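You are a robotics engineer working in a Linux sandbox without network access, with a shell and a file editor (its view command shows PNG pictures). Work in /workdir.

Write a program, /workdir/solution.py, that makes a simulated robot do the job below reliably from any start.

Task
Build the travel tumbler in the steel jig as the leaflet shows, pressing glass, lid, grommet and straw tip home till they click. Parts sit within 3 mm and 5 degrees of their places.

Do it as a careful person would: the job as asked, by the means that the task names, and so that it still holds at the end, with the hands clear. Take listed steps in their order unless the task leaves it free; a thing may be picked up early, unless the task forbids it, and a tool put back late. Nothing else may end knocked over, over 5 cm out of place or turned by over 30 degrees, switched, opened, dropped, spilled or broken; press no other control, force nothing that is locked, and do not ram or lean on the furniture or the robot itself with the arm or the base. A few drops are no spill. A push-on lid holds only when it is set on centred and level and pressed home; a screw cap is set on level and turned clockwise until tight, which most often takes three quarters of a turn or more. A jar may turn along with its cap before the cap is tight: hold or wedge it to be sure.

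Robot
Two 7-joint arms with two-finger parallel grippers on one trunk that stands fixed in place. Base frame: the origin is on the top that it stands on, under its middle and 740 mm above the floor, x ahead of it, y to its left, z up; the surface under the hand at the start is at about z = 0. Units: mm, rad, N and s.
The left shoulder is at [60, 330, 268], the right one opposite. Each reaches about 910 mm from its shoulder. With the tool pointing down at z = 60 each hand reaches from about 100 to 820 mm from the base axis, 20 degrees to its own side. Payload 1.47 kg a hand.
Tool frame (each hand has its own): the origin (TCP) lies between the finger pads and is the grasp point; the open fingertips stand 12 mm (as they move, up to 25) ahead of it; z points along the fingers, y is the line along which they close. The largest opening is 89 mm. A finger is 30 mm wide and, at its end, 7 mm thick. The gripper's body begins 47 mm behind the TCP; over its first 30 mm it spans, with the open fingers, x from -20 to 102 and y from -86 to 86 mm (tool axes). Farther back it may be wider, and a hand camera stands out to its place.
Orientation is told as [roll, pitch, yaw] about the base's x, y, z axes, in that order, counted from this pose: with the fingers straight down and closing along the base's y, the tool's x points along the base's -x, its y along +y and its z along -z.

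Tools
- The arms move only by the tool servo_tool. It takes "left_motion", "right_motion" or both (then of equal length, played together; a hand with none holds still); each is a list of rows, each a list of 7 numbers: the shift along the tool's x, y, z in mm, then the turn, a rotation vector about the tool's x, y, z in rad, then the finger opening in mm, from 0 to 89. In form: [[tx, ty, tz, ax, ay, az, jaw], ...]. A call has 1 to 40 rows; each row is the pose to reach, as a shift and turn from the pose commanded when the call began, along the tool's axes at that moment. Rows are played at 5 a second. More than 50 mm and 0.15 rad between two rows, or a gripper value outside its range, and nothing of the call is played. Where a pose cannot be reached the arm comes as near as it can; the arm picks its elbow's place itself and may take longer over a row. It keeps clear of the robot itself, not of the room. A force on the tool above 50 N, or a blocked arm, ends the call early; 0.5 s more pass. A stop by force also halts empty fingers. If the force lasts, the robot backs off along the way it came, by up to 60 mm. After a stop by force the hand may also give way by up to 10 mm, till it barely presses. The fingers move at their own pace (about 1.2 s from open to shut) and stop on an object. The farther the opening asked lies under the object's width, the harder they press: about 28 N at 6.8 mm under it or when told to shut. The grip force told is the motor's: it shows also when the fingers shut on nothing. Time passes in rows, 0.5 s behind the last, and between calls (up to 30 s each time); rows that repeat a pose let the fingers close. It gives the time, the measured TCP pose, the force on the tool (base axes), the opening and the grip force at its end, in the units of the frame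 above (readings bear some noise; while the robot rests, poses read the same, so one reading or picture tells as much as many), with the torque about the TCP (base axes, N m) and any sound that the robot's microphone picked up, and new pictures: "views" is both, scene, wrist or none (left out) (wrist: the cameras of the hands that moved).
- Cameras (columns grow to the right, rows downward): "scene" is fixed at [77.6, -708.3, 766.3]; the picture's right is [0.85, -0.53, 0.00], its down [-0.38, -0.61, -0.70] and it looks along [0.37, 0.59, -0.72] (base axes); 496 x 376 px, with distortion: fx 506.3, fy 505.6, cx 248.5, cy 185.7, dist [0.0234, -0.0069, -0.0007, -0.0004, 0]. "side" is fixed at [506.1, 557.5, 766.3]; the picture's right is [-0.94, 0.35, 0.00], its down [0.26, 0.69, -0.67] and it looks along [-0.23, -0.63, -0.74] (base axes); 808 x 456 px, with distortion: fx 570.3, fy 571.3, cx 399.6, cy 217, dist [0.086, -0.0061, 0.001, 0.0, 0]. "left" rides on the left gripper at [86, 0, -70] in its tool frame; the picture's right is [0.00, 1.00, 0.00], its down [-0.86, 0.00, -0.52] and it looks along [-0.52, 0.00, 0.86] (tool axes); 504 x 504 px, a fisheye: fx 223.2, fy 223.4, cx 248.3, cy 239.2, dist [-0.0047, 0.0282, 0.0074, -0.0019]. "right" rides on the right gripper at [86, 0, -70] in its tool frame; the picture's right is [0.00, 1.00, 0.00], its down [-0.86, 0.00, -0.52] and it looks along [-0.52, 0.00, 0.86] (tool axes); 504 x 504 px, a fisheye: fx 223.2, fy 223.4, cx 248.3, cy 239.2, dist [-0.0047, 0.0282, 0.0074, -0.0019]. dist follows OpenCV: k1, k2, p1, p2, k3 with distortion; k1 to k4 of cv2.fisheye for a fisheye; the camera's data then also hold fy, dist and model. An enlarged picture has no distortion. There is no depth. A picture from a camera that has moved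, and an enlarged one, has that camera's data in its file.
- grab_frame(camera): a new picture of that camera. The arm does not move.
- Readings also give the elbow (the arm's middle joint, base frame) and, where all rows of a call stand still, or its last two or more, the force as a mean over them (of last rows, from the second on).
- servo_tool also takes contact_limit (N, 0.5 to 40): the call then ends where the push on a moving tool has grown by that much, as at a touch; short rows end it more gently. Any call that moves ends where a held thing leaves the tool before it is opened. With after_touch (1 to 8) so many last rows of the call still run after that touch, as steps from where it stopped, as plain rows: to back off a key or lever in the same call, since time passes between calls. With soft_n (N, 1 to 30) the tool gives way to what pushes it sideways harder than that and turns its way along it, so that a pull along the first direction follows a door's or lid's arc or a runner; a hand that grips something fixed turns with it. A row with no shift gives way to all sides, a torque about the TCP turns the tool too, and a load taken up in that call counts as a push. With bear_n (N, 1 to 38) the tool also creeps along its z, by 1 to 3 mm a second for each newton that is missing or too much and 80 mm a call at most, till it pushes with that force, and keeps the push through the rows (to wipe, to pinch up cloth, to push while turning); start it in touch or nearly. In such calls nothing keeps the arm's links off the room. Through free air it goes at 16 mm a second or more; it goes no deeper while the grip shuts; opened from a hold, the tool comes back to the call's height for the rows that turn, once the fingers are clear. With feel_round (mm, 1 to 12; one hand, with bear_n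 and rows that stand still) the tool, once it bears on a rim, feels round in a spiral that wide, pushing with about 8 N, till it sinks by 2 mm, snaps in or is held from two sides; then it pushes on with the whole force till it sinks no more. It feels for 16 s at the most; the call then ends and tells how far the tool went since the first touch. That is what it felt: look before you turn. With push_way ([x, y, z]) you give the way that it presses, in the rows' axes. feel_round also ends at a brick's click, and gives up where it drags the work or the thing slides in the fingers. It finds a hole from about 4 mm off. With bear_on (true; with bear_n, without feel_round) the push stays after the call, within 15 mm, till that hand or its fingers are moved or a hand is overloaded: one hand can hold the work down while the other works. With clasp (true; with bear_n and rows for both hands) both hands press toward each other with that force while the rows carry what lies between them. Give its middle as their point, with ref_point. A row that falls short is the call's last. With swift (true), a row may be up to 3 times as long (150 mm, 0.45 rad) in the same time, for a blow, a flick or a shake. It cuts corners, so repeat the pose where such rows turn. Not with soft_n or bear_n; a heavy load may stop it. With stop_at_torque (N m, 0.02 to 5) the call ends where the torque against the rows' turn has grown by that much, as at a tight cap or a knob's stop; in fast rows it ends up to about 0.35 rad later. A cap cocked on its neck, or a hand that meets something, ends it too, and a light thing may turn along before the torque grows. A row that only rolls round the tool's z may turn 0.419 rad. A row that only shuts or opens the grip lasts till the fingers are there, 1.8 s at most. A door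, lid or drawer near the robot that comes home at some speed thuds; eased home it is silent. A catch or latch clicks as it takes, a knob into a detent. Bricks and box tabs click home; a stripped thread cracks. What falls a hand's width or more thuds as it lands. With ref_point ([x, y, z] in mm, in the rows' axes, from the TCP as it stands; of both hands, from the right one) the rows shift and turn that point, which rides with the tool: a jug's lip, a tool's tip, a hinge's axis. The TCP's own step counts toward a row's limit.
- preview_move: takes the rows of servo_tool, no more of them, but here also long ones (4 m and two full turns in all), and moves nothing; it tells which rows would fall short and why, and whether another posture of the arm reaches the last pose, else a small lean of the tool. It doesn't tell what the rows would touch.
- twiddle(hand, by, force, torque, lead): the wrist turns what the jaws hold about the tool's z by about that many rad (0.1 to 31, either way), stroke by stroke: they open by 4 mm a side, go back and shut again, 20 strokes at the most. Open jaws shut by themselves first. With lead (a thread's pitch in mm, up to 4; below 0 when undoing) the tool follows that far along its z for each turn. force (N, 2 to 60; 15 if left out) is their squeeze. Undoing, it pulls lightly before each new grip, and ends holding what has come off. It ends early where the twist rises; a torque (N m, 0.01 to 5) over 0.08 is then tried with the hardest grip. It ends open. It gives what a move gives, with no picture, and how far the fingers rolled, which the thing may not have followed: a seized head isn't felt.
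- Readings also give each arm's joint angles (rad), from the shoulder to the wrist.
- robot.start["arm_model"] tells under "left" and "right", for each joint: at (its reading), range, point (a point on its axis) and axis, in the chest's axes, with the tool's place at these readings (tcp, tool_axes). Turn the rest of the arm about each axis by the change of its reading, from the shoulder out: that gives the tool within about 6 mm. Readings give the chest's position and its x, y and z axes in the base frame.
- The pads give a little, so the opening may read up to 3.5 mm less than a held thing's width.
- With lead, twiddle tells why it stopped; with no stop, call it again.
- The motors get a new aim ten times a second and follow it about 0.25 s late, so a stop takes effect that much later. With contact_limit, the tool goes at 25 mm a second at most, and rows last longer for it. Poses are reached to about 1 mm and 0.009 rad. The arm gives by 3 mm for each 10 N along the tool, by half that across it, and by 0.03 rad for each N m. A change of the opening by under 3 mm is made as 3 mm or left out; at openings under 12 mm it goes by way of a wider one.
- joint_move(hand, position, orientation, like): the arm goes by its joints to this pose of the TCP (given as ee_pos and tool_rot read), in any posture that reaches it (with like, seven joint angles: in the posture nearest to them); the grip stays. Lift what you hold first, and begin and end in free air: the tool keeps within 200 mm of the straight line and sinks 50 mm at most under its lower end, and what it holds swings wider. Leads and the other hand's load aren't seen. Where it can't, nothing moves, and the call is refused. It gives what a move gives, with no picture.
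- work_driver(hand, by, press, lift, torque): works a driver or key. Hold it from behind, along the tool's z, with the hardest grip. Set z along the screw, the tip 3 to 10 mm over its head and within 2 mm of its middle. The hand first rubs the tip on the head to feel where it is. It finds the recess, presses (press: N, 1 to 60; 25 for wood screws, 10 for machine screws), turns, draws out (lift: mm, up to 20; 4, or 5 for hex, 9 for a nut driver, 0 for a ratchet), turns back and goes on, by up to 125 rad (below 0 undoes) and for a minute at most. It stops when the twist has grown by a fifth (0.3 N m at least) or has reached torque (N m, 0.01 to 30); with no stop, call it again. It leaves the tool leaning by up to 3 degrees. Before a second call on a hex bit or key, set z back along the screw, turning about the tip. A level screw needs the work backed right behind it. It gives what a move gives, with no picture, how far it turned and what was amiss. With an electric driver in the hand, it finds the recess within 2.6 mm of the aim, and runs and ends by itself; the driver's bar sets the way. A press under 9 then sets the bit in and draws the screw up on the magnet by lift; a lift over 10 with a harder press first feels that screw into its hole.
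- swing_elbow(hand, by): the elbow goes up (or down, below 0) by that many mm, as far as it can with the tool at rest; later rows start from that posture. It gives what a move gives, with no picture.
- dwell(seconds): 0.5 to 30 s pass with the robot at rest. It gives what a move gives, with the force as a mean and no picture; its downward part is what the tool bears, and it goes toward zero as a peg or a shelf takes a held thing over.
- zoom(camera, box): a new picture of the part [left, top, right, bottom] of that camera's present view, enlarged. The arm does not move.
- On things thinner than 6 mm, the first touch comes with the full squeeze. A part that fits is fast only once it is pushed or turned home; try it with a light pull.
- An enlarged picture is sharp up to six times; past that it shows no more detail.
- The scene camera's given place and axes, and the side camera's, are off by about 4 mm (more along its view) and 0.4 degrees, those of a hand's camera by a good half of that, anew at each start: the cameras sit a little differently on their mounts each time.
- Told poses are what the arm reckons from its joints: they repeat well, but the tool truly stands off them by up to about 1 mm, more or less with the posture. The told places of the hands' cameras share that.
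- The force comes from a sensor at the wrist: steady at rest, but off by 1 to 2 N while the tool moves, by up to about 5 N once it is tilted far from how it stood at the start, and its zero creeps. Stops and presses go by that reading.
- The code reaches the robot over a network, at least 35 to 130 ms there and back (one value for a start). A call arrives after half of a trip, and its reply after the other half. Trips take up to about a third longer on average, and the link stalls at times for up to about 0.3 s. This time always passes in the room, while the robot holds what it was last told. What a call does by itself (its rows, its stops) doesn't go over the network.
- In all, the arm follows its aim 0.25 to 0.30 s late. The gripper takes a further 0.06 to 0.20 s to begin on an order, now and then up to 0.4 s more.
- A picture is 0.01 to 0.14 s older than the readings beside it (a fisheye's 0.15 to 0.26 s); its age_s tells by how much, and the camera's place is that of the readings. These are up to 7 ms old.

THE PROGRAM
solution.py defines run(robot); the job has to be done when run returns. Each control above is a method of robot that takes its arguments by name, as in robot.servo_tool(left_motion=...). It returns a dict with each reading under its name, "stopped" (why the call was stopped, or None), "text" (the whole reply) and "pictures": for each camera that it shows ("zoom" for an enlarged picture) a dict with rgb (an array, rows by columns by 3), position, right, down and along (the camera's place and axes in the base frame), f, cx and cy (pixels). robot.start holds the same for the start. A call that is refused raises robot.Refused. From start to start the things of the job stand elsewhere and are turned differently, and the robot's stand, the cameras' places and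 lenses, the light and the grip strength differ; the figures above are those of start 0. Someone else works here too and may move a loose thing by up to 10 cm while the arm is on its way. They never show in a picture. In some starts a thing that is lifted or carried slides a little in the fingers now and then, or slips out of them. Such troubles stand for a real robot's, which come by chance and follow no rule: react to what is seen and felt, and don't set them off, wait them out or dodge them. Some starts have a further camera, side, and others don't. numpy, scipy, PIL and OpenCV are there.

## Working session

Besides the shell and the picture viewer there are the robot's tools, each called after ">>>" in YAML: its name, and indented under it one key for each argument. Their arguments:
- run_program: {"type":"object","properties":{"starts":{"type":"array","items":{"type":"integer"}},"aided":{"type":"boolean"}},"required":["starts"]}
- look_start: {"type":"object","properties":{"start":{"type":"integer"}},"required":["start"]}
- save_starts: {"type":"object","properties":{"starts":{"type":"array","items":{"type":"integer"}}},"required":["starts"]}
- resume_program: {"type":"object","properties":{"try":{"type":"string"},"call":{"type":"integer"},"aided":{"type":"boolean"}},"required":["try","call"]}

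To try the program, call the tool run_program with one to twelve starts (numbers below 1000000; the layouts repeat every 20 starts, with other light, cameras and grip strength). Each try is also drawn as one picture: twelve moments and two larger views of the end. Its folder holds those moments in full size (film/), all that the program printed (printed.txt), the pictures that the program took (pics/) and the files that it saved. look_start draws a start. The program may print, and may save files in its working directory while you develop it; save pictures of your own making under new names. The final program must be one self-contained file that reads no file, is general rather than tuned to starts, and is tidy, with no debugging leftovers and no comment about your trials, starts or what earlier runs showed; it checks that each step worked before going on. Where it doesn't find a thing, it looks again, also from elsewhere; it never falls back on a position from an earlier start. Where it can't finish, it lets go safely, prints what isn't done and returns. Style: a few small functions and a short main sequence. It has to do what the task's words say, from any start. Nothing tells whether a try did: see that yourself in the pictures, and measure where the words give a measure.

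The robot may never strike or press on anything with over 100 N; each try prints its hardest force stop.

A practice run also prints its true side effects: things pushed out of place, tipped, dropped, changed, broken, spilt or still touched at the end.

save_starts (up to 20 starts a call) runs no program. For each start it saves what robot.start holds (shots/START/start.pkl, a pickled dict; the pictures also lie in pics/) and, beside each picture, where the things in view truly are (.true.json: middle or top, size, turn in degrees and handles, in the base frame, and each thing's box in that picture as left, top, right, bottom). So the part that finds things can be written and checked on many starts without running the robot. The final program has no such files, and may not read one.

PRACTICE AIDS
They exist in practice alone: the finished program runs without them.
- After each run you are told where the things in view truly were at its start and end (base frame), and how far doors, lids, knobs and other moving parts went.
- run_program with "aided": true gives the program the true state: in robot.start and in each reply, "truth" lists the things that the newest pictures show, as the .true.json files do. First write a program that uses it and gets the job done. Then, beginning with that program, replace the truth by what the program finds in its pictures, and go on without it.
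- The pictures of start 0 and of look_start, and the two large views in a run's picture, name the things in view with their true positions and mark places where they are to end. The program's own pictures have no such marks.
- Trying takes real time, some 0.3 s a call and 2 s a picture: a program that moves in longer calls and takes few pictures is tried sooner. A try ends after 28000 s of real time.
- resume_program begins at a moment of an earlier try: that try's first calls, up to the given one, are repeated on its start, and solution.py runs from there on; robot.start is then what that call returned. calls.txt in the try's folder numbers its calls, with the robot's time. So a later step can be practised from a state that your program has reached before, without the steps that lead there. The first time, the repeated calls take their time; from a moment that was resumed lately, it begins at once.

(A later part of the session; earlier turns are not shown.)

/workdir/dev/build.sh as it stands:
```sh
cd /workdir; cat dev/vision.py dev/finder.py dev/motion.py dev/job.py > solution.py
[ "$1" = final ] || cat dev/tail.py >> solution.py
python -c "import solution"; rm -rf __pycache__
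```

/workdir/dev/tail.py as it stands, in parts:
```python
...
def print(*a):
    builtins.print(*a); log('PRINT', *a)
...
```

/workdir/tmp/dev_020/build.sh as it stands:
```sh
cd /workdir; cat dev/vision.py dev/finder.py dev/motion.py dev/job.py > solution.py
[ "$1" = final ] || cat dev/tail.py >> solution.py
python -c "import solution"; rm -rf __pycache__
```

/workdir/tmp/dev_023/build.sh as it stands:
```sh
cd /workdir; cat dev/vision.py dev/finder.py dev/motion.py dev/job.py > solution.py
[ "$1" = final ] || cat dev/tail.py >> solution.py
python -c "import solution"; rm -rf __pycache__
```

```bash
cd /workdir && cat dev/tail.py && cat dev/drop.py && cat dev/q_drop.py && cat dev/t_drop.py && cat dev/tl.py && cat dev/sum.sh dev/seg.sh
```

```text
# ---- development logging (not part of the final program)
import builtins, pickle, time, functools, traceback
from PIL import Image
np.set_printoptions(precision=1, suppress=True, linewidth=250)
_S = dict(depth=0, n=0, truth={}, t0=time.process_time(), cell=None)
def log(*a):
    with open('log.txt', 'a') as f: builtins.print(' '*_S['depth'], *a, file=f)
def print(*a):
    builtins.print(*a); log('PRINT', *a)
def _short(x):
    if isinstance(x, Part): return x.name
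    if isinstance(x, Hand): return x.name
    if isinstance(x, (float, np.floating)): return '%.2f' % x
    if isinstance(x, (bool, np.bool_, int)): return str(x)
    if isinstance(x, dict): return _short(list(x))
    if isinstance(x, (tuple, list)): return '(' + ','.join(_short(y) for y in x) + ')'
    return ''
def _wrap(name):
    f = globals()[name]
    @functools.wraps(f)
    def g(*a, **k):
        if a and isinstance(a[0], Cell): _S['cell'] = a[0]
        log('>', name, *[s for s in map(_short, a) if s], 'call', _S['n']); _S['depth'] += 1
        try: r = f(*a, **k)
        except Exception as e:
            log('!', name, type(e).__name__, e); raise
        finally: _S['depth'] -= 1
        if r is not None and _short(r): log('<', name, _short(r))
        if name == 'calibrate': log('  fix', a[1].fix*[1, 1, 1, 1e3, 1e3, 1e3], 'jig', a[0].things[JIG].foot)
        return r
    globals()[name] = g
for _n in 'survey search calibrate choose_grasp pick sight line_up bear_down insert lower push_home settle install recover put_back aim_loop plumb follow_jig locate withdraw'.split():
    if _n in globals(): _wrap(_n)
_servo = Link.servo
def servo(self, **o):
    r = _servo(self, **o); R = self.readings; _S['n'] += 1
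    h = 'left' if 'left_motion' in o else 'right'; rows = o[h+'_motion']
    extra = [l[:150] for l in R['text'].split('\n') if not l.startswith(('left_', 'right_', 'chest', 'time_s', 'left joints', 'right joints'))]
    extra = ' | '.join(extra).split(': the force on the tool changed')[0]
    log('.', h[0], len(rows), 't%.0f' % R['time_s'], R[h+'_ee_pos'], np.degrees(R[h+'_tool_rot']), 'F', R[h+'_ft_force'], 'gap', R[h+'_finger_gap'], R[h+'_grip_force'], extra)
    return r
Link.servo = servo
def _centre(t):
    a = np.radians(t['yaw']); return np.array(t['centre']) - 11.5*np.array([np.cos(a), np.sin(a), 0])*('ring' in t['name'])
_fit = fit
def fit(view, guess, pivot, doubt, frame=EYE, hiders=()):
    t = time.process_time(); b = _fit(view, guess, pivot, doubt, frame, hiders); t = time.process_time()-t
    T = _S['truth'].get(b.part.name.split()[-1]); c = b.at(b.part.height/2)
    log('fit', b.part.name, 'm%.2f' % b.match, 'mid', c, 'moved', c-guess.at(b.part.height/2), 'tilt', np.degrees(unit(b.axes[:, 2])[:2]), 'head %.0f' % np.degrees(bearing(b.axes[:, 0])) if b.part.loop else '',
        *(('ERR', c-_centre(T), 'T', T['tilt'], T['yaw']) if T else ()), '#%d %.1fs' % (_S['n'], t))
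    im = (255*np.clip(view.rgb/255, 0, 1)**.7).astype(np.uint8)
    for u in view.pixels(b.edges(view.eye, hiders)[0]): cv2.circle(im, tuple((u*16).astype(int)), 10, (255, 255, 0), -1, cv2.LINE_AA, 4)
    nm = 'fit%03d_%s' % (_S['n'], b.part.name.split()[-1]); Image.fromarray(im).save(nm+'.jpg', quality=88)
    d = dict(view.__dict__); d['rgb'] = d['rgb'].astype(np.float16)
    H = [('F', h.pose.place, h.pose.axes, h.gap) if isinstance(h, Fingers) else (h.part.name, h.foot, h.axes) for h in hiders]
    pickle.dump(dict(view=d, guess=(guess.part.name, guess.foot, guess.axes), pivot=pivot, doubt=doubt, frame=frame, hiders=H, truth=T, result=(b.foot, b.axes, b.match)), open(nm+'.pkl', 'wb'))
    return b
_least = least_squares
def least_squares(*a, **k):
    r = _least(*a, **k); log('calib worst %.1f' % np.abs(r.fun).max()); return r
_likeliest = Plan.likeliest
def likeliest(self, views, part, *a):
    r = _likeliest(self, views, part, *a); log('likeliest', part.name, r[0], '%.2f' % r[1]); return r
Plan.likeliest = likeliest
class _Spy:
    def __init__(s, robot): s.r = robot
    def __getattr__(s, k):
        v = getattr(s.r, k)
        if k not in ('zoom', 'grab_frame'): return v
        def g(**a):
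            r = v(**a); _S['n'] += 1
            _S['truth'] = {t['name'].split()[-1]: t for t in r.get('truth', [])}
            for n, t in _S['truth'].items():
                o = _S.setdefault('last', {}).get(n); _S['last'][n] = t
                if o and n == 'ring' and o['centre'][2] == t['centre'][2] > 100 and abs(o['yaw']-t['yaw']) >= 2: log('WATCH ring yaw', o['yaw'], '->', t['yaw'], '#%d' % _S['n'])
                if o and n not in ('towel', 'leaflet', 'tray') and o['centre'][2] == t['centre'][2] and not any(h.held for h in _S['cell'].hands if h.held and h.held.part.name.endswith(n)) and np.linalg.norm(np.subtract(o['centre'], t['centre'])) > 6: log('WATCH moved', n, o['centre'], t['centre'])
                if t.get('tilt', 0) > 15 and n not in ('towel', 'leaflet'): log('TILTED', n, t['centre'], t['tilt'], t['yaw'])
            return r
        return g
_run = run
def run(robot):
    t = time.time()
    try: _run(_Spy(robot))
    except Exception: log(traceback.format_exc()); raise
    log('END real %.0f cpu %.0f' % (time.time()-t, time.process_time()-_S['t0']), 'clicks', _S['cell'].link.clicks)


# ---- fault injection for practice: lets go of chosen parts at a random moment of their first carry
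_rng = np.random.default_rng()
_D = dict(left={})
_play = Hand.play
def play(self, poses, **options):
    part = self.held and self.held.part
    if part and part.name.split()[-1] in DROP:
        n = _D['left'].setdefault(part, int(_rng.integers(9, 34)))
        if options and n > 0: n = 0.5
        if 0 < n <= len(poses):
            _D['left'][part] = 0
            back = self.aim.axes.T; n = int(n)
            poses = poses if n else [self.aim] * 3
            rows = [[*back @ (p.place - self.aim.place), *rotation_vector(back @ p.axes), self.jaw if i < n - 2 else part.grip_width + 12] for i, p in enumerate(poses + poses[-1:] * 3)]
            log('DROP', part.name, 'near', poses[max(n-1, 0)].place)
            held, self.held = self.held, None
            self.link.servo(**{f"{self.name}_motion": np.array(rows[:40]).tolist()}); self.aim = self.pose
            self.set_jaw(self.jaw)
            raise Trouble(f"the {part.name} slipped out of the fingers")
        if n > 0: _D['left'][part] = n - len(poses)
    return _play(self, poses, **options)
Hand.play = play
DROP = {'ring', 'grommet', 'tip'} | ({'boot'} if _rng.random() < .5 else {'lid'} if _rng.random() < .5 else {'band'})
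_recover = recover
def snapshot(cell, hand, part):
    hand.set_jaw(40)
    name = part.name.split()[-1]; T = None
    for mid in (hand.aim.place, cell.trays[hand], cell.things[JIG].foot):
        plan, wide = Plan(mid, 140, 140, 1.0), []
        for ahead, outward in (0, 66), (80, -44):
            cell.travel(hand, lookout(hand, np.clip(mid[0] - 40, 290, 380) + ahead, mid[1] + hand.side * outward))
            wide.append(hand.close_view(plan.middle + 135 * circle(12), plan.middle + 110 * circle(12) + 150 * UP))
            T = _S['truth'].get(name) or T
        if T and apart(np.array(T['centre']), mid) < 130: break
    log('LANDED', name, T and (T['centre'], T['tilt'], T['yaw']), 'jig', cell.things[JIG].foot, 'tray', cell.trays[hand])
    if not T: return None
    place = np.array(T['centre']) * [1, 1, 0] + np.r_[_rng.normal(0, 7, 2), 0]
    views = []
    for a in -1.3, 0, 1.3:
        eye = place + 120 * turn(a * UP) @ unit(place - cell.things[JIG].foot)
        p = eye - 86 * hand.side * RIGHT; w = (p - hand.shoulder) * [1, 1, 0]
        p = hand.shoulder + unit(w) * np.clip(np.linalg.norm(w), 235, 590); p[0] = max(p[0], 180)
        cell.travel(hand, Pose(p, pointing_down(hand.easy_yaw)).at_height(280))
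        views.append(hand.close_view(place + 70 * circle(12), place + 60 * circle(12) + 50 * UP))
    T = _S['truth'].get(name) or T
    pack = lambda v: dict(v.__dict__, rgb=v.rgb.astype(np.float16))
    pickle.dump(dict(part=part.name, place=place, truth=T, all=_S['truth'], views=[pack(v) for v in views], wide=[pack(v) for v in wide], mid=mid,
                     others=[(b.part.name, b.foot, b.axes) for b in cell.others(part)]), open('drop_%s.pkl' % name, 'wb'))
    return T
class Skip(Exception): pass
def recover(cell, hand, part):
    if _D['left'].get(part) == 0 and part not in _D.setdefault('seen', []):
        _D['seen'].append(part)
        T = snapshot(cell, hand, part)
        if not T or T['tilt'] > 3 or part in (RING, TIP) or apart(np.array(T['centre']), cell.things[JIG].foot) < 100: raise Skip()
        hand.aim = hand.pose
        cell.things[part] = standing(part, *T['centre'][:2], 0); return
    _recover(cell, hand, part)
_install = install
def install(cell, hand, part):
    try:
        if part is GLASS and BOOT not in cell.built: raise Skip()
        if part in (BAND, LID) and GLASS not in cell.built or part is STRAW and LID not in cell.built: raise Skip()
        if HOSTS[part] not in (JIG, *cell.built): cell.things[HOSTS[part]+0 if 0 else HOSTS[part]] = standing(HOSTS[part], *cell.things[JIG].foot[:2], HOSTS[part].seat)
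        _install(cell, hand, part)
    except (Skip, Trouble):
        log('SKIP', part.name)
        if part in _D['left']: cell.things.pop(part, None)
        if hand.held: hand.held = None; hand.set_jaw(60)
def aim_loop(cell, hand): pass
def plumb(cell, hand): pass
_mouth = Cell.mouth
def mouth(self, part):
    m = _mouth(self, part); m[2] = max(m[2], {RING: 146, BAND: 146, LID: 146, GROMMET: 164, TIP: 215}.get(part, 0)); return m
Cell.mouth = mouth
exec(open('/workdir/dev/tl.py').read())
def loaddrop(f):
    D = pickle.load(open(f, 'rb'))
    for k in 'views', 'wide':
        D[k] = [mkview(d) for d in D[k]]
        for v in D[k]: v.rgb = v.rgb.astype(np.float32)
    D['part'] = BYNAME[D['part']]; D['others'] = [Body(BYNAME[n], f, a) for n, f, a in D['others']]
    return D
if __name__ == '__main__':
    tiles = []
    for f in sys.argv[1:]:
        D = loaddrop(f)
        for v in D['views']:
            im = (255*np.clip(v.rgb/255, 0, 1)**.7).astype(np.uint8); m = likeness(v.rgb, D['part'].colour)
            tiles += [cv2.resize(im, (160, 160), interpolation=cv2.INTER_AREA)]
        tiles += [np.dstack([cv2.resize((255*likeness(v.rgb, D['part'].colour)).astype(np.uint8), (160, 160), interpolation=cv2.INTER_AREA)]*3) for v in D['views'][1:2]]
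    grid(tiles, 8)
import sys
for _f in ('vision', 'finder', 'motion'): exec(open(f'/workdir/dev/{_f}.py').read())
import json, glob, pickle, time
from PIL import Image
np.set_printoptions(precision=2, suppress=True, linewidth=200)
BY = {p.name.split()[-1]: p for p in (JIG,)+STEPS}
def loadpic(f):
    j = json.load(open(f.replace('.png', '.json'))); j = {k: np.array(v) if isinstance(v, list) else v for k, v in j.items()}
    j['rgb'] = np.array(Image.open(f).convert('RGB')); return j
def overlay(v, b, hiders=(), N=None, zoom=1):
    im = (255*np.clip(v.rgb/255, 0, 1)**.7).astype(np.uint8); im = cv2.resize(im, None, fx=zoom, fy=zoom, interpolation=cv2.INTER_CUBIC)
    for u in v.pixels(b.edges(v.eye, hiders)[0]): cv2.circle(im, tuple((((u+.5)*zoom-.5)*16).astype(int)), 10, (255,255,0), -1, cv2.LINE_AA, 4)
    return cv2.resize(im, (N, N), interpolation=cv2.INTER_AREA) if N else im
def grid(tiles, cols, f='/workdir/tmp/a.png'):
    tiles = list(tiles)+[tiles[0]*0]*(-len(tiles) % cols)
    Image.fromarray(np.vstack([np.hstack(tiles[i:i+cols]) for i in range(0, len(tiles), cols)])).save(f)
def centre(t):
    c = np.array([*t['centre'][:2], 0.]); a = np.radians(t['yaw'])
    return c - 11.5*np.array([np.cos(a), np.sin(a), 0])*('ring' in t['name'])
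def load(f):
    D = pickle.load(open(f, 'rb')); W = dict(zip(('left', 'right'), D['white']))
    return [View(p, white=W[n]) for n, p, _ in D['pics']], {k.split()[-1]: t for k, t in D['truth'].items()}
def mkview(d):
    v = View.__new__(View); v.__dict__.update(d); return v
def load(f):
    D = pickle.load(open(f, 'rb'))
    return [mkview(d) for d in D['wide']], [mkview(d) for d in D['close']], {k.split()[-1]: t for k, t in D['truth'].items()}
BYNAME = {p.name: p for p in (JIG, HOLDER)+STEPS}
def loadfit(f):
    D = pickle.load(open(f, 'rb')); v = mkview(D['view']); v.rgb = v.rgb.astype(np.float32)
    H = [Fingers(Pose(h[1], h[2]), h[3]) if h[0] == 'F' else Body(BYNAME[h[0]], h[1], h[2]) for h in D['hiders']]
    g = Body(BYNAME[D['guess'][0]], *D['guess'][1:]); r = Body(g.part, *D['result'])
    return v, g, r, H, D
# sum.sh run : compact log
grep -v '^ *\. ' /workdir/runs/$1/log.txt | grep -v 'choose_grasp.*call\|> line_up\|> sight\|> bear_down\|> pick\|> seated\|> insert\|< seated True\|likeliest.* \(0.[789]\|1\.\)' | sed -e 's/^ *//' -e 's/  */ /g' -e 's/\[ /[/g' -e 's/ \]/]/g' -e 's/ [0-9.]*s$//' | cut -c1-${2:-170}
# seg.sh run from-pattern to-pattern
sed -n "/$2/,/$3/p" /workdir/runs/$1/log.txt | sed -e 's/^ *//' -e 's/stopped in row/stop/' -e 's/  */ /g' -e 's/\[ /[/g' -e 's/, /,/g' | cut -c1-${4:-150}
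```

```bash
cd /workdir && sh dev/build.sh final && wc -l solution.py && ls runs | tail -15 && ls runs/026_start*/ | head -40
```

```text
1173 solution.py
025_start57
025_start59
025_start60
026_start61
026_start62
026_start63
026_start64
026_start65
026_start66
026_start67
026_start68
026_start69
026_start70
026_start72
026_start77
runs/026_start61/:
calls.txt
drop_band.pkl
drop_grommet.pkl
drop_ring.pkl
drop_tip.pkl
film
film.png
fit021_jig.jpg
fit021_jig.pkl
fit026_jig.jpg
fit026_jig.pkl
fit029_jig.jpg
fit029_jig.pkl
fit032_jig.jpg
fit032_jig.pkl
fit035_jig.jpg
fit035_jig.pkl
fit040_jig.jpg
fit040_jig.pkl
fit043_jig.jpg
fit043_jig.pkl
fit046_jig.jpg
fit046_jig.pkl
fit049_jig.jpg
fit049_jig.pkl
fit052_jig.jpg
fit052_jig.pkl
fit059_boot.jpg
fit059_boot.pkl
fit066_boot.jpg
fit066_boot.pkl
fit066_jig.jpg
fit066_jig.pkl
fit070_boot.jpg
fit070_boot.pkl
fit070_jig.jpg
fit070_jig.pkl
fit080_boot.jpg
fit080_boot.pkl
```

>>> run_program:
  starts: [100,101,102,103,104,105,106,107,108,109,110,111]

```text
start 100: the program ran to its end; ended at 558 s after 304 calls; force stops 0; side effects: none; picture: runs/027_start100/film.png
truly, at the start (base frame, mm): steel jig middle [343.0, -47.0, 11.0], turned 84.0 degrees; silicone boot middle [262.0, 152.0, 19.0], turned 71.0 degrees; cork band middle [366.0, 116.0, 26.0], turned 71.0 degrees; carry ring middle [292.0, 239.0, 11.0], turned 131.0 degrees; long steel straw middle [385.0, -354.0, 103.0], turned 88.0 degrees; slim tumbler glass middle [396.0, 205.0, 70.0], turned 71.0 degrees; tumbler lid middle [388.0, -262.0, 19.0], turned 88.0 degrees; straw grommet middle [278.0, -259.0, 15.0], turned 88.0 degrees; straw tip middle [276.0, -351.0, 21.0], turned 88.0 degrees; tumbler leaflet middle [590.0,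 -89.0, 133.0], turned -90.0 degrees; tea towel middle [490.0, -599.0, 23.0], its own corners [[623.0, -512.0, 22.0], [606.0, -596.0, 1.0], [393.0, -636.0, 1.0], [514.0, -572.0, 45.0]], 24% lying open; red body tray middle [329.0, 178.0, 7.0], turned -109.0 degrees; red lid tray middle [332.0, -308.0, 15.0], turned -92.0 degrees
truly, at the end (base frame, mm): steel jig middle [343.0, -47.0, 11.0], turned 84.0 degrees; silicone boot middle [343.0, -47.0, 26.0], turned 73.0 degrees; cork band middle [343.0, -48.0, 95.0], turned 68.0 degrees; carry ring middle [343.0, -58.0, 122.0], turned -89.0 degrees; long steel straw middle [342.0, -48.0, 118.0], turned 85.0 degrees; slim tumbler glass middle [343.0, -47.0, 81.0], turned 71.0 degrees; tumbler lid middle [343.0, -47.0, 151.0], turned 88.0 degrees; straw grommet middle [343.0, -47.0, 164.0], turned 91.0 degrees; straw tip middle [344.0, -45.0, 219.0], turned 88.0 degrees; tea towel middle [490.0, -599.0, 23.0], its own corners [[623.0, -512.0, 22.0], [606.0, -596.0, 1.0], [393.0, -636.0, 1.0], [514.0, -572.0, 45.0]], 24% lying open; red lid tray middle [332.0, -308.0, 15.0], turned -92.0 degrees; red body tray middle [329.0, 178.0, 7.0], turned -109.0 degrees
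Stopped: the straw does not stand upright. Not done: the last check.

start 101: the program ran to its end; ended at 601 s after 342 calls; force stops 0; side effects: none; picture: runs/027_start101/film.png
truly, at the start (base frame, mm): steel jig middle [200.0, 73.0, 11.0], turned 96.0 degrees; silicone boot middle [232.0, 242.0, 19.0], turned 91.0 degrees; cork band middle [342.0, 244.0, 26.0], turned 91.0 degrees; carry ring middle [230.0, 335.0, 11.0], turned 151.0 degrees; long steel straw middle [349.0, -251.0, 103.0], turned 91.0 degrees; slim tumbler glass middle [340.0, 338.0, 70.0], turned 91.0 degrees; tumbler lid middle [348.0, -159.0, 19.0], turned 91.0 degrees; straw grommet middle [238.0, -160.0, 15.0], turned 91.0 degrees; straw tip middle [239.0, -252.0, 21.0], turned 91.0 degrees; tea towel middle [440.0, -499.0, 23.0], its own corners [[573.0, -412.0, 22.0], [556.0, -496.0, 1.0], [343.0, -536.0, 1.0], [464.0, -472.0, 45.0]], 24% lying open; red lid tray middle [294.0, -207.0, 15.0], turned -89.0 degrees; tumbler leaflet middle [563.0, 52.0, 133.0], turned -91.0 degrees; red body tray middle [286.0, 290.0, 7.0], turned -89.0 degrees
truly, at the end (base frame, mm): steel jig middle [200.0, 73.0, 11.0], turned 96.0 degrees; silicone boot middle [201.0, 73.0, 26.0], turned 122.0 degrees; cork band middle [201.0, 72.0, 95.0], turned 90.0 degrees; carry ring middle [200.0, 62.0, 122.0], turned -88.0 degrees; long steel straw middle [201.0, 73.0, 118.0], turned 88.0 degrees; slim tumbler glass middle [201.0, 73.0, 81.0], turned 91.0 degrees; tumbler lid middle [201.0, 73.0, 151.0], turned 95.0 degrees; straw grommet middle [201.0, 73.0, 164.0], turned 90.0 degrees; straw tip middle [201.0, 73.0, 219.0], turned 90.0 degrees; tea towel middle [440.0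, -499.0, 23.0], its own corners [[573.0, -412.0, 22.0], [556.0, -496.0, 1.0], [343.0, -536.0, 1.0], [464.0, -472.0, 45.0]], 24% lying open; red body tray middle [286.0, 290.0, 7.0], turned -89.0 degrees; red lid tray middle [293.0, -207.0, 15.0], turned -89.0 degrees
Trying again: the carry ring slipped out of the fingers
The tumbler is built.

start 102: the program ran to its end; ended at 565 s after 318 calls; force stops 0; side effects: none; picture: runs/027_start102/film.png
truly, at the start (base frame, mm): steel jig middle [278.0, 48.0, 11.0], turned -41.0 degrees; silicone boot middle [286.0, 234.0, 19.0], turned 100.0 degrees; cork band middle [394.0, 252.0, 26.0], turned 100.0 degrees; carry ring middle [270.0, 325.0, 11.0], turned 160.0 degrees; long steel straw middle [391.0, -249.0, 103.0], turned 88.0 degrees; slim tumbler glass middle [379.0, 345.0, 70.0], turned 100.0 degrees; tumbler lid middle [393.0, -157.0, 19.0], turned 88.0 degrees; straw grommet middle [283.0, -154.0, 15.0], turned 88.0 degrees; straw tip middle [281.0, -246.0, 21.0], turned 88.0 degrees; tumbler leaflet middle [591.0, 15.0, 133.0], turned -85.0 degrees; red lid tray middle [337.0, -202.0, 15.0], turned -92.0 degrees; red body tray middle [332.0, 289.0, 7.0], turned -80.0 degrees; tea towel middle [490.0, -499.0, 23.0], its own corners [[623.0, -412.0, 22.0], [606.0, -496.0, 1.0], [393.0, -536.0, 1.0], [514.0, -472.0, 45.0]], 24% lying open
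truly, at the end (base frame, mm): steel jig middle [278.0, 48.0, 11.0], turned -41.0 degrees; silicone boot middle [279.0, 48.0, 26.0], turned 95.0 degrees; cork band middle [279.0, 48.0, 95.0], turned 99.0 degrees; carry ring middle [279.0, 37.0, 122.0], turned -90.0 degrees; long steel straw middle [280.0, 48.0, 118.0], turned 87.0 degrees; slim tumbler glass middle [279.0, 48.0, 81.0], turned 99.0 degrees; tumbler lid middle [279.0, 49.0, 151.0], turned 88.0 degrees; straw grommet middle [279.0, 49.0, 164.0], turned 90.0 degrees; straw tip middle [280.0, 48.0, 220.0], turned 88.0 degrees; tea towel middle [490.0, -499.0, 23.0], its own corners [[623.0, -412.0, 22.0], [606.0, -496.0, 1.0], [393.0, -536.0, 1.0], [514.0, -472.0, 45.0]], 24% lying open; red body tray middle [332.0, 289.0, 7.0], turned -80.0 degrees; red lid tray middle [337.0, -202.0, 15.0], turned -92.0 degrees
Trying again: the carry ring is not where it was
The tumbler is built.

start 103: the program ran to its end; ended at 559 s after 293 calls; force stops 0; side effects: none; picture: runs/027_start103/film.png
truly, at the start (base frame, mm): steel jig middle [226.0, 146.0, 11.0], turned 136.0 degrees; silicone boot middle [232.0, 347.0, 19.0], turned 93.0 degrees; cork band middle [342.0, 352.0, 26.0], turned 93.0 degrees; carry ring middle [228.0, 439.0, 11.0], turned 153.0 degrees; long steel straw middle [357.0, -187.0, 103.0], turned 91.0 degrees; slim tumbler glass middle [338.0, 446.0, 70.0], turned 93.0 degrees; tumbler lid middle [356.0, -95.0, 19.0], turned 91.0 degrees; straw grommet middle [246.0, -96.0, 15.0], turned 91.0 degrees; straw tip middle [247.0, -188.0, 21.0], turned 91.0 degrees; tumbler leaflet middle [548.0, 171.0, 133.0], turned -95.0 degrees; red lid tray middle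 [301.0, -143.0, 15.0], turned -89.0 degrees; red body tray middle [285.0, 396.0, 7.0], turned -87.0 degrees
truly, at the end (base frame, mm): steel jig middle [226.0, 146.0, 11.0], turned 136.0 degrees; silicone boot middle [227.0, 147.0, 26.0], turned 20.0 degrees; cork band middle [227.0, 147.0, 95.0], turned 91.0 degrees; carry ring middle [227.0, 136.0, 122.0], turned -88.0 degrees; long steel straw middle [227.0, 146.0, 118.0], turned 86.0 degrees; slim tumbler glass middle [227.0, 147.0, 81.0], turned 93.0 degrees; tumbler lid middle [227.0, 147.0, 151.0], turned 91.0 degrees; straw grommet middle [227.0, 146.0, 164.0], turned 90.0 degrees; straw tip middle [227.0, 146.0, 219.0], turned 90.0 degrees; tea towel middle [440.0, -399.0, 23.0], its own corners [[573.0, -312.0, 22.0], [556.0, -396.0, 1.0], [343.0, -436.0, 1.0], [463.0, -372.0, 45.0]], 24% lying open; red body tray middle [285.0, 396.0, 7.0], turned -87.0 degrees; tumbler leaflet middle [548.0, 171.0, 133.0], turned -95.0 degrees
Trying again: the boot is not where it was
The tumbler is built.

start 104: the program ran to its end; ended at 884 s after 584 calls; force stops 0; side effects: none; picture: runs/027_start104/film.png
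truly, at the start (base frame, mm): steel jig middle [286.0, -123.0, 11.0], turned -170.0 degrees; silicone boot middle [288.0, 133.0, 19.0], turned 84.0 degrees; cork band middle [397.0, 122.0, 26.0], turned 84.0 degrees; carry ring middle [297.0, 226.0, 11.0], turned 144.0 degrees; long steel straw middle [406.0, -378.0, 103.0], turned 91.0 degrees; slim tumbler glass middle [407.0, 215.0, 70.0], turned 84.0 degrees; tumbler lid middle [405.0, -286.0, 19.0], turned 91.0 degrees; straw grommet middle [295.0, -287.0, 15.0], turned 91.0 degrees; straw tip middle [296.0, -379.0, 21.0], turned 91.0 degrees; tea towel middle [490.0, -599.0, 23.0], its own corners [[623.0, -512.0, 22.0], [606.0, -596.0, 1.0], [393.0, -636.0, 1.0], [514.0, -572.0, 45.0]], 24% lying open; red lid tray middle [351.0, -334.0, 15.0], turned -89.0 degrees; tumbler leaflet middle [605.0, -32.0, 133.0], turned -88.0 degrees; red body tray middle [347.0, 174.0, 7.0], turned -96.0 degrees
truly, at the end (base frame, mm): steel jig middle [286.0, -123.0, 11.0], turned -170.0 degrees; silicone boot middle [287.0, -122.0, 26.0], turned 95.0 degrees; cork band middle [287.0, -122.0, 95.0], turned 81.0 degrees; carry ring middle [286.0, -133.0, 122.0], turned -92.0 degrees; long steel straw middle [287.0, -123.0, 118.0], turned 86.0 degrees; slim tumbler glass middle [287.0, -122.0, 81.0], turned 84.0 degrees; tumbler lid middle [287.0, -122.0, 151.0], turned 90.0 degrees; straw grommet middle [287.0, -122.0, 164.0], turned 123.0 degrees; straw tip middle [287.0, -123.0, 219.0], turned 91.0 degrees; red lid tray middle [351.0, -334.0, 15.0], turned -89.0 degrees; tea towel middle [490.0, -599.0, 23.0], its own corners [[623.0, -512.0, 22.0], [606.0, -596.0, 1.0], [393.0, -636.0, 1.0], [514.0, -572.0, 45.0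]], 24% lying open; red body tray middle [347.0, 174.0, 7.0], turned -96.0 degrees
Trying again: the straw tip does not sit in its place
Trying again: the straw tip does not sit in its place
Trying again: the straw tip does not sit in its place
The tumbler is built.

start 105: the program ran to its end; ended at 551 s after 311 calls; force stops 0; side effects: none; picture: runs/027_start105/film.png
truly, at the start (base frame, mm): steel jig middle [362.0, 47.0, 11.0], turned -152.0 degrees; silicone boot middle [290.0, 215.0, 19.0], turned 85.0 degrees; cork band middle [400.0, 206.0, 26.0], turned 85.0 degrees; carry ring middle [298.0, 307.0, 11.0], turned 145.0 degrees; long steel straw middle [391.0, -257.0, 103.0], turned 87.0 degrees; slim tumbler glass middle [407.0, 300.0, 70.0], turned 85.0 degrees; tumbler lid middle [395.0, -165.0, 19.0], turned 87.0 degrees; straw grommet middle [285.0, -160.0, 15.0], turned 87.0 degrees; straw tip middle [281.0, -252.0, 21.0], turned 87.0 degrees; tumbler leaflet middle [592.0, 63.0, 133.0], turned -90.0 degrees; red lid tray middle [338.0, -210.0, 15.0], turned -93.0 degrees; red body tray middle [349.0, 257.0, 7.0], turned -95.0 degrees; tea towel middle [490.0, -499.0, 23.0], its own corners [[623.0, -412.0, 22.0], [606.0, -496.0, 1.0], [393.0, -536.0, 1.0], [514.0, -472.0, 45.0]], 24% lying open
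truly, at the end (base frame, mm): steel jig middle [362.0, 47.0, 11.0], turned -152.0 degrees; silicone boot middle [363.0, 48.0, 26.0], turned 94.0 degrees; cork band middle [363.0, 47.0, 95.0], turned 86.0 degrees; carry ring middle [363.0, 36.0, 122.0], turned -89.0 degrees; long steel straw middle [363.0, 48.0, 118.0], turned 87.0 degrees; slim tumbler glass middle [363.0, 48.0, 81.0], turned 85.0 degrees; tumbler lid middle [363.0, 48.0, 151.0], turned 87.0 degrees; straw grommet middle [363.0, 48.0, 164.0], turned 90.0 degrees; straw tip middle [363.0, 48.0, 219.0], turned 88.0 degrees; tea towel middle [490.0, -499.0, 23.0], its own corners [[623.0, -412.0, 22.0], [606.0, -496.0, 1.0], [393.0, -536.0, 1.0], [514.0, -472.0, 45.0]], 24% lying open; red body tray middle [349.0, 257.0, 7.0], turned -95.0 degrees; red lid tray middle [338.0, -210.0, 15.0], turned -93.0 degrees
The tumbler is built.

start 106: the program ran to its end; ended at 588 s after 314 calls; force stops 0; side effects: none; picture: runs/027_start106/film.png
truly, at the start (base frame, mm): steel jig middle [293.0, 4.0, 11.0], turned -14.0 degrees; silicone boot middle [278.0, 231.0, 19.0], turned 91.0 degrees; cork band middle [388.0, 233.0, 26.0], turned 91.0 degrees; carry ring middle [277.0, 324.0, 11.0], turned 151.0 degrees; long steel straw middle [398.0, -266.0, 103.0], turned 94.0 degrees; slim tumbler glass middle [387.0, 327.0, 70.0], turned 91.0 degrees; tumbler lid middle [392.0, -174.0, 19.0], turned 94.0 degrees; straw grommet middle [282.0, -181.0, 15.0], turned 94.0 degrees; straw tip middle [288.0, -273.0, 21.0], turned 94.0 degrees; tumbler leaflet middle [587.0, -4.0, 133.0], turned -92.0 degrees; red lid tray middle [340.0, -224.0, 15.0], turned -86.0 degrees;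 red body tray middle [332.0, 279.0, 7.0], turned -89.0 degrees
truly, at the end (base frame, mm): steel jig middle [293.0, 4.0, 11.0], turned -14.0 degrees; silicone boot middle [293.0, 5.0, 26.0], turned 83.0 degrees; cork band middle [293.0, 5.0, 95.0], turned 90.0 degrees; carry ring middle [293.0, -6.0, 122.0], turned -92.0 degrees; long steel straw middle [293.0, 5.0, 118.0], turned 93.0 degrees; slim tumbler glass middle [293.0, 5.0, 81.0], turned 91.0 degrees; tumbler lid middle [293.0, 5.0, 151.0], turned 93.0 degrees; straw grommet middle [293.0, 5.0, 164.0], turned 90.0 degrees; straw tip middle [293.0, 5.0, 219.0], turned 94.0 degrees; tea towel middle [490.0, -499.0, 23.0], its own corners [[623.0, -412.0, 22.0], [606.0, -496.0, 1.0], [393.0, -536.0, 1.0], [514.0, -472.0, 45.0]], 24% lying open; red body tray middle [332.0, 279.0, 7.0], turned -89.0 degrees; red lid tray middle [341.0, -224.0, 15.0], turned -86.0 degrees
The tumbler is built.

start 107: the program ran to its end; ended at 544 s after 293 calls; force stops 0; side effects: none; picture: runs/027_start107/film.png
truly, at the start (base frame, mm): steel jig middle [243.0, 47.0, 11.0], turned -21.0 degrees; silicone boot middle [232.0, 219.0, 19.0], turned 84.0 degrees; cork band middle [341.0, 207.0, 26.0], turned 84.0 degrees; carry ring middle [242.0, 311.0, 11.0], turned 144.0 degrees; long steel straw middle [347.0, -241.0, 103.0], turned 90.0 degrees; slim tumbler glass middle [351.0, 300.0, 70.0], turned 84.0 degrees; tumbler lid middle [348.0, -149.0, 19.0], turned 90.0 degrees; straw grommet middle [238.0, -148.0, 15.0], turned 90.0 degrees; straw tip middle [237.0, -240.0, 21.0], turned 90.0 degrees; tumbler leaflet middle [550.0, 54.0, 133.0], turned -89.0 degrees; red lid tray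 middle [293.0, -195.0, 15.0], turned -90.0 degrees; red body tray middle [291.0, 259.0, 7.0], turned -96.0 degrees; tea towel middle [440.0, -499.0, 23.0], its own corners [[573.0, -412.0, 22.0], [556.0, -496.0, 1.0], [343.0, -536.0, 1.0], [464.0, -472.0, 45.0]], 24% lying open
truly, at the end (base frame, mm): steel jig middle [243.0, 47.0, 11.0], turned -21.0 degrees; silicone boot middle [244.0, 47.0, 26.0], turned 83.0 degrees; cork band middle [243.0, 47.0, 95.0], turned 88.0 degrees; carry ring middle [244.0, 36.0, 122.0], turned -89.0 degrees; long steel straw middle [244.0, 46.0, 118.0], turned 92.0 degrees; slim tumbler glass middle [244.0, 47.0, 81.0], turned 83.0 degrees; tumbler lid middle [244.0, 47.0, 151.0], turned 90.0 degrees; straw grommet middle [244.0, 47.0, 164.0], turned 90.0 degrees; straw tip middle [243.0, 47.0, 219.0], turned 90.0 degrees; tea towel middle [440.0, -499.0, 23.0], its own corners [[573.0, -412.0, 22.0], [556.0, -496.0, 1.0], [343.0, -536.0, 1.0], [464.0, -472.0, 45.0]], 24% lying open; red body tray middle [291.0, 259.0, 7.0], turned -96.0 degrees; red lid tray middle [293.0, -195.0, 15.0], turned -90.0 degrees
Trying again: the boot is not where it was
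The tumbler is built.

start 108: the program ran to its end; ended at 1078 s after 783 calls; force stops 0; side effects: none; picture: runs/027_start108/film.png
truly, at the start (base frame, mm): steel jig middle [310.0, -114.0, 11.0], turned -161.0 degrees; silicone boot middle [272.0, 130.0, 19.0], turned 80.0 degrees; cork band middle [381.0, 111.0, 26.0], turned 80.0 degrees; carry ring middle [288.0, 221.0, 11.0], turned 140.0 degrees; long steel straw middle [404.0, -357.0, 103.0], turned 99.0 degrees; slim tumbler glass middle [397.0, 204.0, 70.0], turned 80.0 degrees; tumbler lid middle [390.0, -266.0, 19.0], turned 99.0 degrees; straw grommet middle [281.0, -283.0, 15.0], turned 99.0 degrees; straw tip middle [296.0, -374.0, 21.0], turned 99.0 degrees; tumbler leaflet middle [612.0, -76.0, 133.0], turned -89.0 degrees; tea towel middle [490.0, -599.0, 23.0], its own corners [[623.0, -512.0, 22.0], [606.0, -596.0, 1.0], [393.0, -636.0, 1.0], [514.0, -572.0, 45.0]], 24% lying open; red lid tray middle [343.0, -321.0, 15.0], turned -81.0 degrees; red body tray middle [334.0, 167.0, 7.0], turned -100.0 degrees
truly, at the end (base frame, mm): steel jig middle [310.0, -114.0, 11.0], turned -161.0 degrees; silicone boot middle [311.0, -114.0, 26.0], turned 92.0 degrees; cork band middle [311.0, -115.0, 95.0], turned 81.0 degrees; carry ring middle [312.0, -126.0, 122.0], turned -86.0 degrees; long steel straw middle [311.0, -115.0, 118.0], turned 102.0 degrees; slim tumbler glass middle [311.0, -114.0, 81.0], turned 80.0 degrees; tumbler lid middle [311.0, -114.0, 151.0], turned 100.0 degrees; straw grommet middle [311.0, -114.0, 164.0], turned 90.0 degrees; straw tip middle [311.0, -115.0, 220.0], turned 99.0 degrees; tea towel middle [490.0, -599.0, 23.0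], its own corners [[623.0, -512.0, 22.0], [606.0, -596.0, 1.0], [393.0, -636.0, 1.0], [514.0, -572.0, 45.0]], 24% lying open; red lid tray middle [343.0, -321.0, 15.0], turned -81.0 degrees
Trying again: the straw tip does not sit in its place
Trying again: the straw tip does not sit in its place
Trying again: the straw tip does not sit in its place
Trying again: the straw tip does not sit in its place
Trying again: the straw tip does not sit in its place
Trying again: the straw tip does not sit in its place
Stopped: the straw tip could not be put in its place. Not done: straw tip.

start 109: the program ran to its end; ended at 635 s after 362 calls; force stops 0; side effects: none; picture: runs/027_start109/film.png
truly, at the start (base frame, mm): steel jig middle [295.0, -93.0, 11.0], turned 87.0 degrees; silicone boot middle [247.0, 142.0, 19.0], turned 89.0 degrees; cork band middle [357.0, 139.0, 26.0], turned 89.0 degrees; carry ring middle [250.0, 235.0, 11.0], turned 149.0 degrees; long steel straw middle [357.0, -375.0, 103.0], turned 96.0 degrees; slim tumbler glass middle [360.0, 233.0, 70.0], turned 89.0 degrees; tumbler lid middle [348.0, -284.0, 19.0], turned 96.0 degrees; straw grommet middle [238.0, -295.0, 15.0], turned 96.0 degrees; straw tip middle [247.0, -386.0, 21.0], turned 96.0 degrees; tumbler leaflet middle [545.0, -111.0, 133.0], turned -88.0 degrees; tea towel middle [440.0, -599.0, 23.0], its own corners [[573.0, -512.0, 22.0], [556.0, -596.0, 1.0], [343.0, -636.0, 1.0], [464.0, -572.0, 45.0]], 24% lying open; red lid tray middle [298.0, -336.0, 15.0], turned -84.0 degrees; red body tray middle [304.0, 187.0, 7.0], turned -91.0 degrees
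truly, at the end (base frame, mm): steel jig middle [295.0, -93.0, 11.0], turned 87.0 degrees; silicone boot middle [296.0, -93.0, 26.0], turned 86.0 degrees; cork band middle [297.0, -92.0, 95.0], turned 38.0 degrees; carry ring middle [296.0, -104.0, 122.0], turned -92.0 degrees; long steel straw middle [296.0, -94.0, 118.0], turned 106.0 degrees; slim tumbler glass middle [296.0, -93.0, 81.0], turned 88.0 degrees; tumbler lid middle [296.0, -93.0, 151.0], turned 95.0 degrees; straw grommet middle [296.0, -93.0, 164.0], turned 161.0 degrees; straw tip middle [297.0, -92.0, 220.0], turned 90.0 degrees; tea towel middle [440.0, -599.0, 23.0], its own corners [[573.0, -512.0, 22.0], [556.0, -596.0, 1.0], [343.0, -636.0, 1.0], [464.0, -572.0, 45.0]], 24% lying open; red lid tray middle [298.0, -336.0, 15.0], turned -84.0 degrees; red body tray middle [304.0, 187.0, 7.0], turned -91.0 degrees
Trying again: the boot slipped out of the fingers
Trying again: the cork band is not where it was
The tumbler is built.

start 110: the program ran to its end; ended at 525 s after 273 calls; force stops 0; side effects: none; picture: runs/027_start110/film.png
truly, at the start (base frame, mm): steel jig middle [287.0, 7.0, 11.0], turned 91.0 degrees; silicone boot middle [289.0, 215.0, 19.0], turned 94.0 degrees; cork band middle [399.0, 222.0, 26.0], turned 94.0 degrees; carry ring middle [284.0, 308.0, 11.0], turned 154.0 degrees; long steel straw middle [406.0, -267.0, 103.0], turned 90.0 degrees; slim tumbler glass middle [393.0, 316.0, 70.0], turned 94.0 degrees; tumbler lid middle [405.0, -175.0, 19.0], turned 90.0 degrees; straw grommet middle [295.0, -175.0, 15.0], turned 90.0 degrees; straw tip middle [296.0, -267.0, 21.0], turned 90.0 degrees; tumbler leaflet middle [600.0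, 106.0, 133.0], turned -95.0 degrees; red body tray middle [341.0, 265.0, 7.0], turned -86.0 degrees; red lid tray middle [350.0, -222.0, 15.0], turned -90.0 degrees
truly, at the end (base frame, mm): steel jig middle [287.0, 7.0, 11.0], turned 91.0 degrees; silicone boot middle [288.0, 7.0, 26.0], turned 93.0 degrees; cork band middle [288.0, 6.0, 95.0], turned 92.0 degrees; carry ring middle [288.0, -4.0, 122.0], turned -88.0 degrees; long steel straw middle [288.0, 6.0, 118.0], turned 89.0 degrees; slim tumbler glass middle [288.0, 7.0, 81.0], turned 94.0 degrees; tumbler lid middle [288.0, 7.0, 151.0], turned 90.0 degrees; straw grommet middle [288.0, 7.0, 164.0], turned 90.0 degrees; straw tip middle [288.0, 6.0, 219.0], turned 90.0 degrees; tea towel middle [490.0, -499.0, 23.0], its own corners [[623.0, -412.0, 22.0], [606.0, -496.0, 1.0], [393.0, -536.0, 1.0], [514.0, -472.0, 45.0]], 24% lying open; red body tray middle [341.0, 265.0, 7.0], turned -86.0 degrees; red lid tray middle [350.0, -222.0, 15.0], turned -90.0 degrees
The tumbler is built.

start 111: the program ran to its end; ended at 522 s after 284 calls; force stops 0; side effects: none; picture: runs/027_start111/film.png
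truly, at the start (base frame, mm): steel jig middle [355.0, 82.0, 11.0], turned 170.0 degrees; silicone boot middle [237.0, 264.0, 19.0], turned 87.0 degrees; cork band middle [347.0, 258.0, 26.0], turned 87.0 degrees; carry ring middle [242.0, 356.0, 11.0], turned 147.0 degrees; long steel straw middle [351.0, -200.0, 103.0], turned 96.0 degrees; slim tumbler glass middle [352.0, 352.0, 70.0], turned 87.0 degrees; tumbler lid middle [340.0, -108.0, 19.0], turned 96.0 degrees; straw grommet middle [231.0, -121.0, 15.0], turned 96.0 degrees; straw tip middle [241.0, -212.0, 21.0], turned 96.0 degrees; tumbler leaflet middle [547.0, 70.0, 133.0], turned -87.0 degrees; red lid tray middle [291.0, -161.0, 15.0], turned -84.0 degrees; red body tray middle [295.0, 308.0, 7.0], turned -93.0 degrees; tea towel middle [440.0, -449.0, 23.0], its own corners [[573.0, -362.0, 22.0], [556.0, -446.0, 1.0], [343.0, -486.0, 1.0], [463.0, -422.0, 45.0]], 24% lying open
truly, at the end (base frame, mm): steel jig middle [355.0, 82.0, 11.0], turned 170.0 degrees; silicone boot middle [356.0, 82.0, 26.0], turned 113.0 degrees; cork band middle [356.0, 82.0, 95.0], turned 90.0 degrees; carry ring middle [356.0, 71.0, 122.0], turned -88.0 degrees; long steel straw middle [356.0, 82.0, 118.0], turned 99.0 degrees; slim tumbler glass middle [356.0, 82.0, 81.0], turned 86.0 degrees; tumbler lid middle [356.0, 82.0, 151.0], turned 97.0 degrees; straw grommet middle [356.0, 82.0, 164.0], turned 91.0 degrees; straw tip middle [356.0, 82.0, 220.0], turned 96.0 degrees; tea towel middle [440.0, -449.0, 23.0], its own corners [[573.0, -362.0, 22.0], [556.0, -446.0, 1.0], [343.0, -486.0, 1.0], [463.0, -422.0, 45.0]], 24% lying open; red body tray middle [295.0, 308.0, 7.0], turned -93.0 degrees
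The tumbler is built.
```

```bash
cd /workdir && for s in 100 104 108; do ls runs/027_start$s/pics | tail -8; grep -n -i "heard\|snap" runs/027_start$s/calls.txt | head; tail -5 runs/027_start$s/calls.txt | cut -c1-200; done; cat dev/mont.py
```

```text
331_zoom.json
331_zoom.png
332_zoom.json
332_zoom.png
339_zoom.json
339_zoom.png
340_zoom.json
340_zoom.png
300 551.0 s servo_tool
301 552.6 s servo_tool
302 553.7 s servo_tool
303 554.9 s servo_tool
304 558.3 s servo_tool
620_zoom.json
620_zoom.png
624_zoom.json
624_zoom.png
625_zoom.json
625_zoom.png
632_zoom.json
632_zoom.png
580 873.5 s zoom
581 877.1 s servo_tool
582 878.2 s servo_tool
583 883.0 s servo_tool
584 884.0 s servo_tool
804_zoom.json
804_zoom.png
813_zoom.json
813_zoom.png
821_zoom.json
821_zoom.png
829_zoom.json
829_zoom.png
779 1070.9 s servo_tool
780 1072.1 s servo_tool
781 1073.5 s servo_tool
782 1074.7 s servo_tool
783 1077.7 s servo_tool
import sys
from PIL import Image
# usage: mont.py out cols scale files...
out, cols, sc = sys.argv[1], int(sys.argv[2]), float(sys.argv[3])
ims = []
for f in sys.argv[4:]:
    rot = f.endswith('@')
    im = Image.open(f.rstrip('@')).convert('RGB')
    if rot: im = im.rotate(180)
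    ims.append(im.resize((int(im.width*sc), int(im.height*sc)), Image.LANCZOS))
W, H = max(i.width for i in ims), max(i.height for i in ims)
M = Image.new('RGB', (W*cols, H*((len(ims)+cols-1)//cols)))
for j, im in enumerate(ims): M.paste(im, (j%cols*W, j//cols*H))
M.save(out)
```

```bash
cd /workdir && python dev/mont.py tmp/a.png 4 0.6 runs/027_start100/pics/{331,332,339,340}_zoom.png $(ls runs/027_start104/pics/*zoom.png | tail -12 | head -4) $(ls runs/027_start108/pics/*zoom.png | tail -12 | head -4) && python -c "
from PIL import Image; print(Image.open('/workdir/tmp/a.png').size)"
```

```text
(1208, 906)
```

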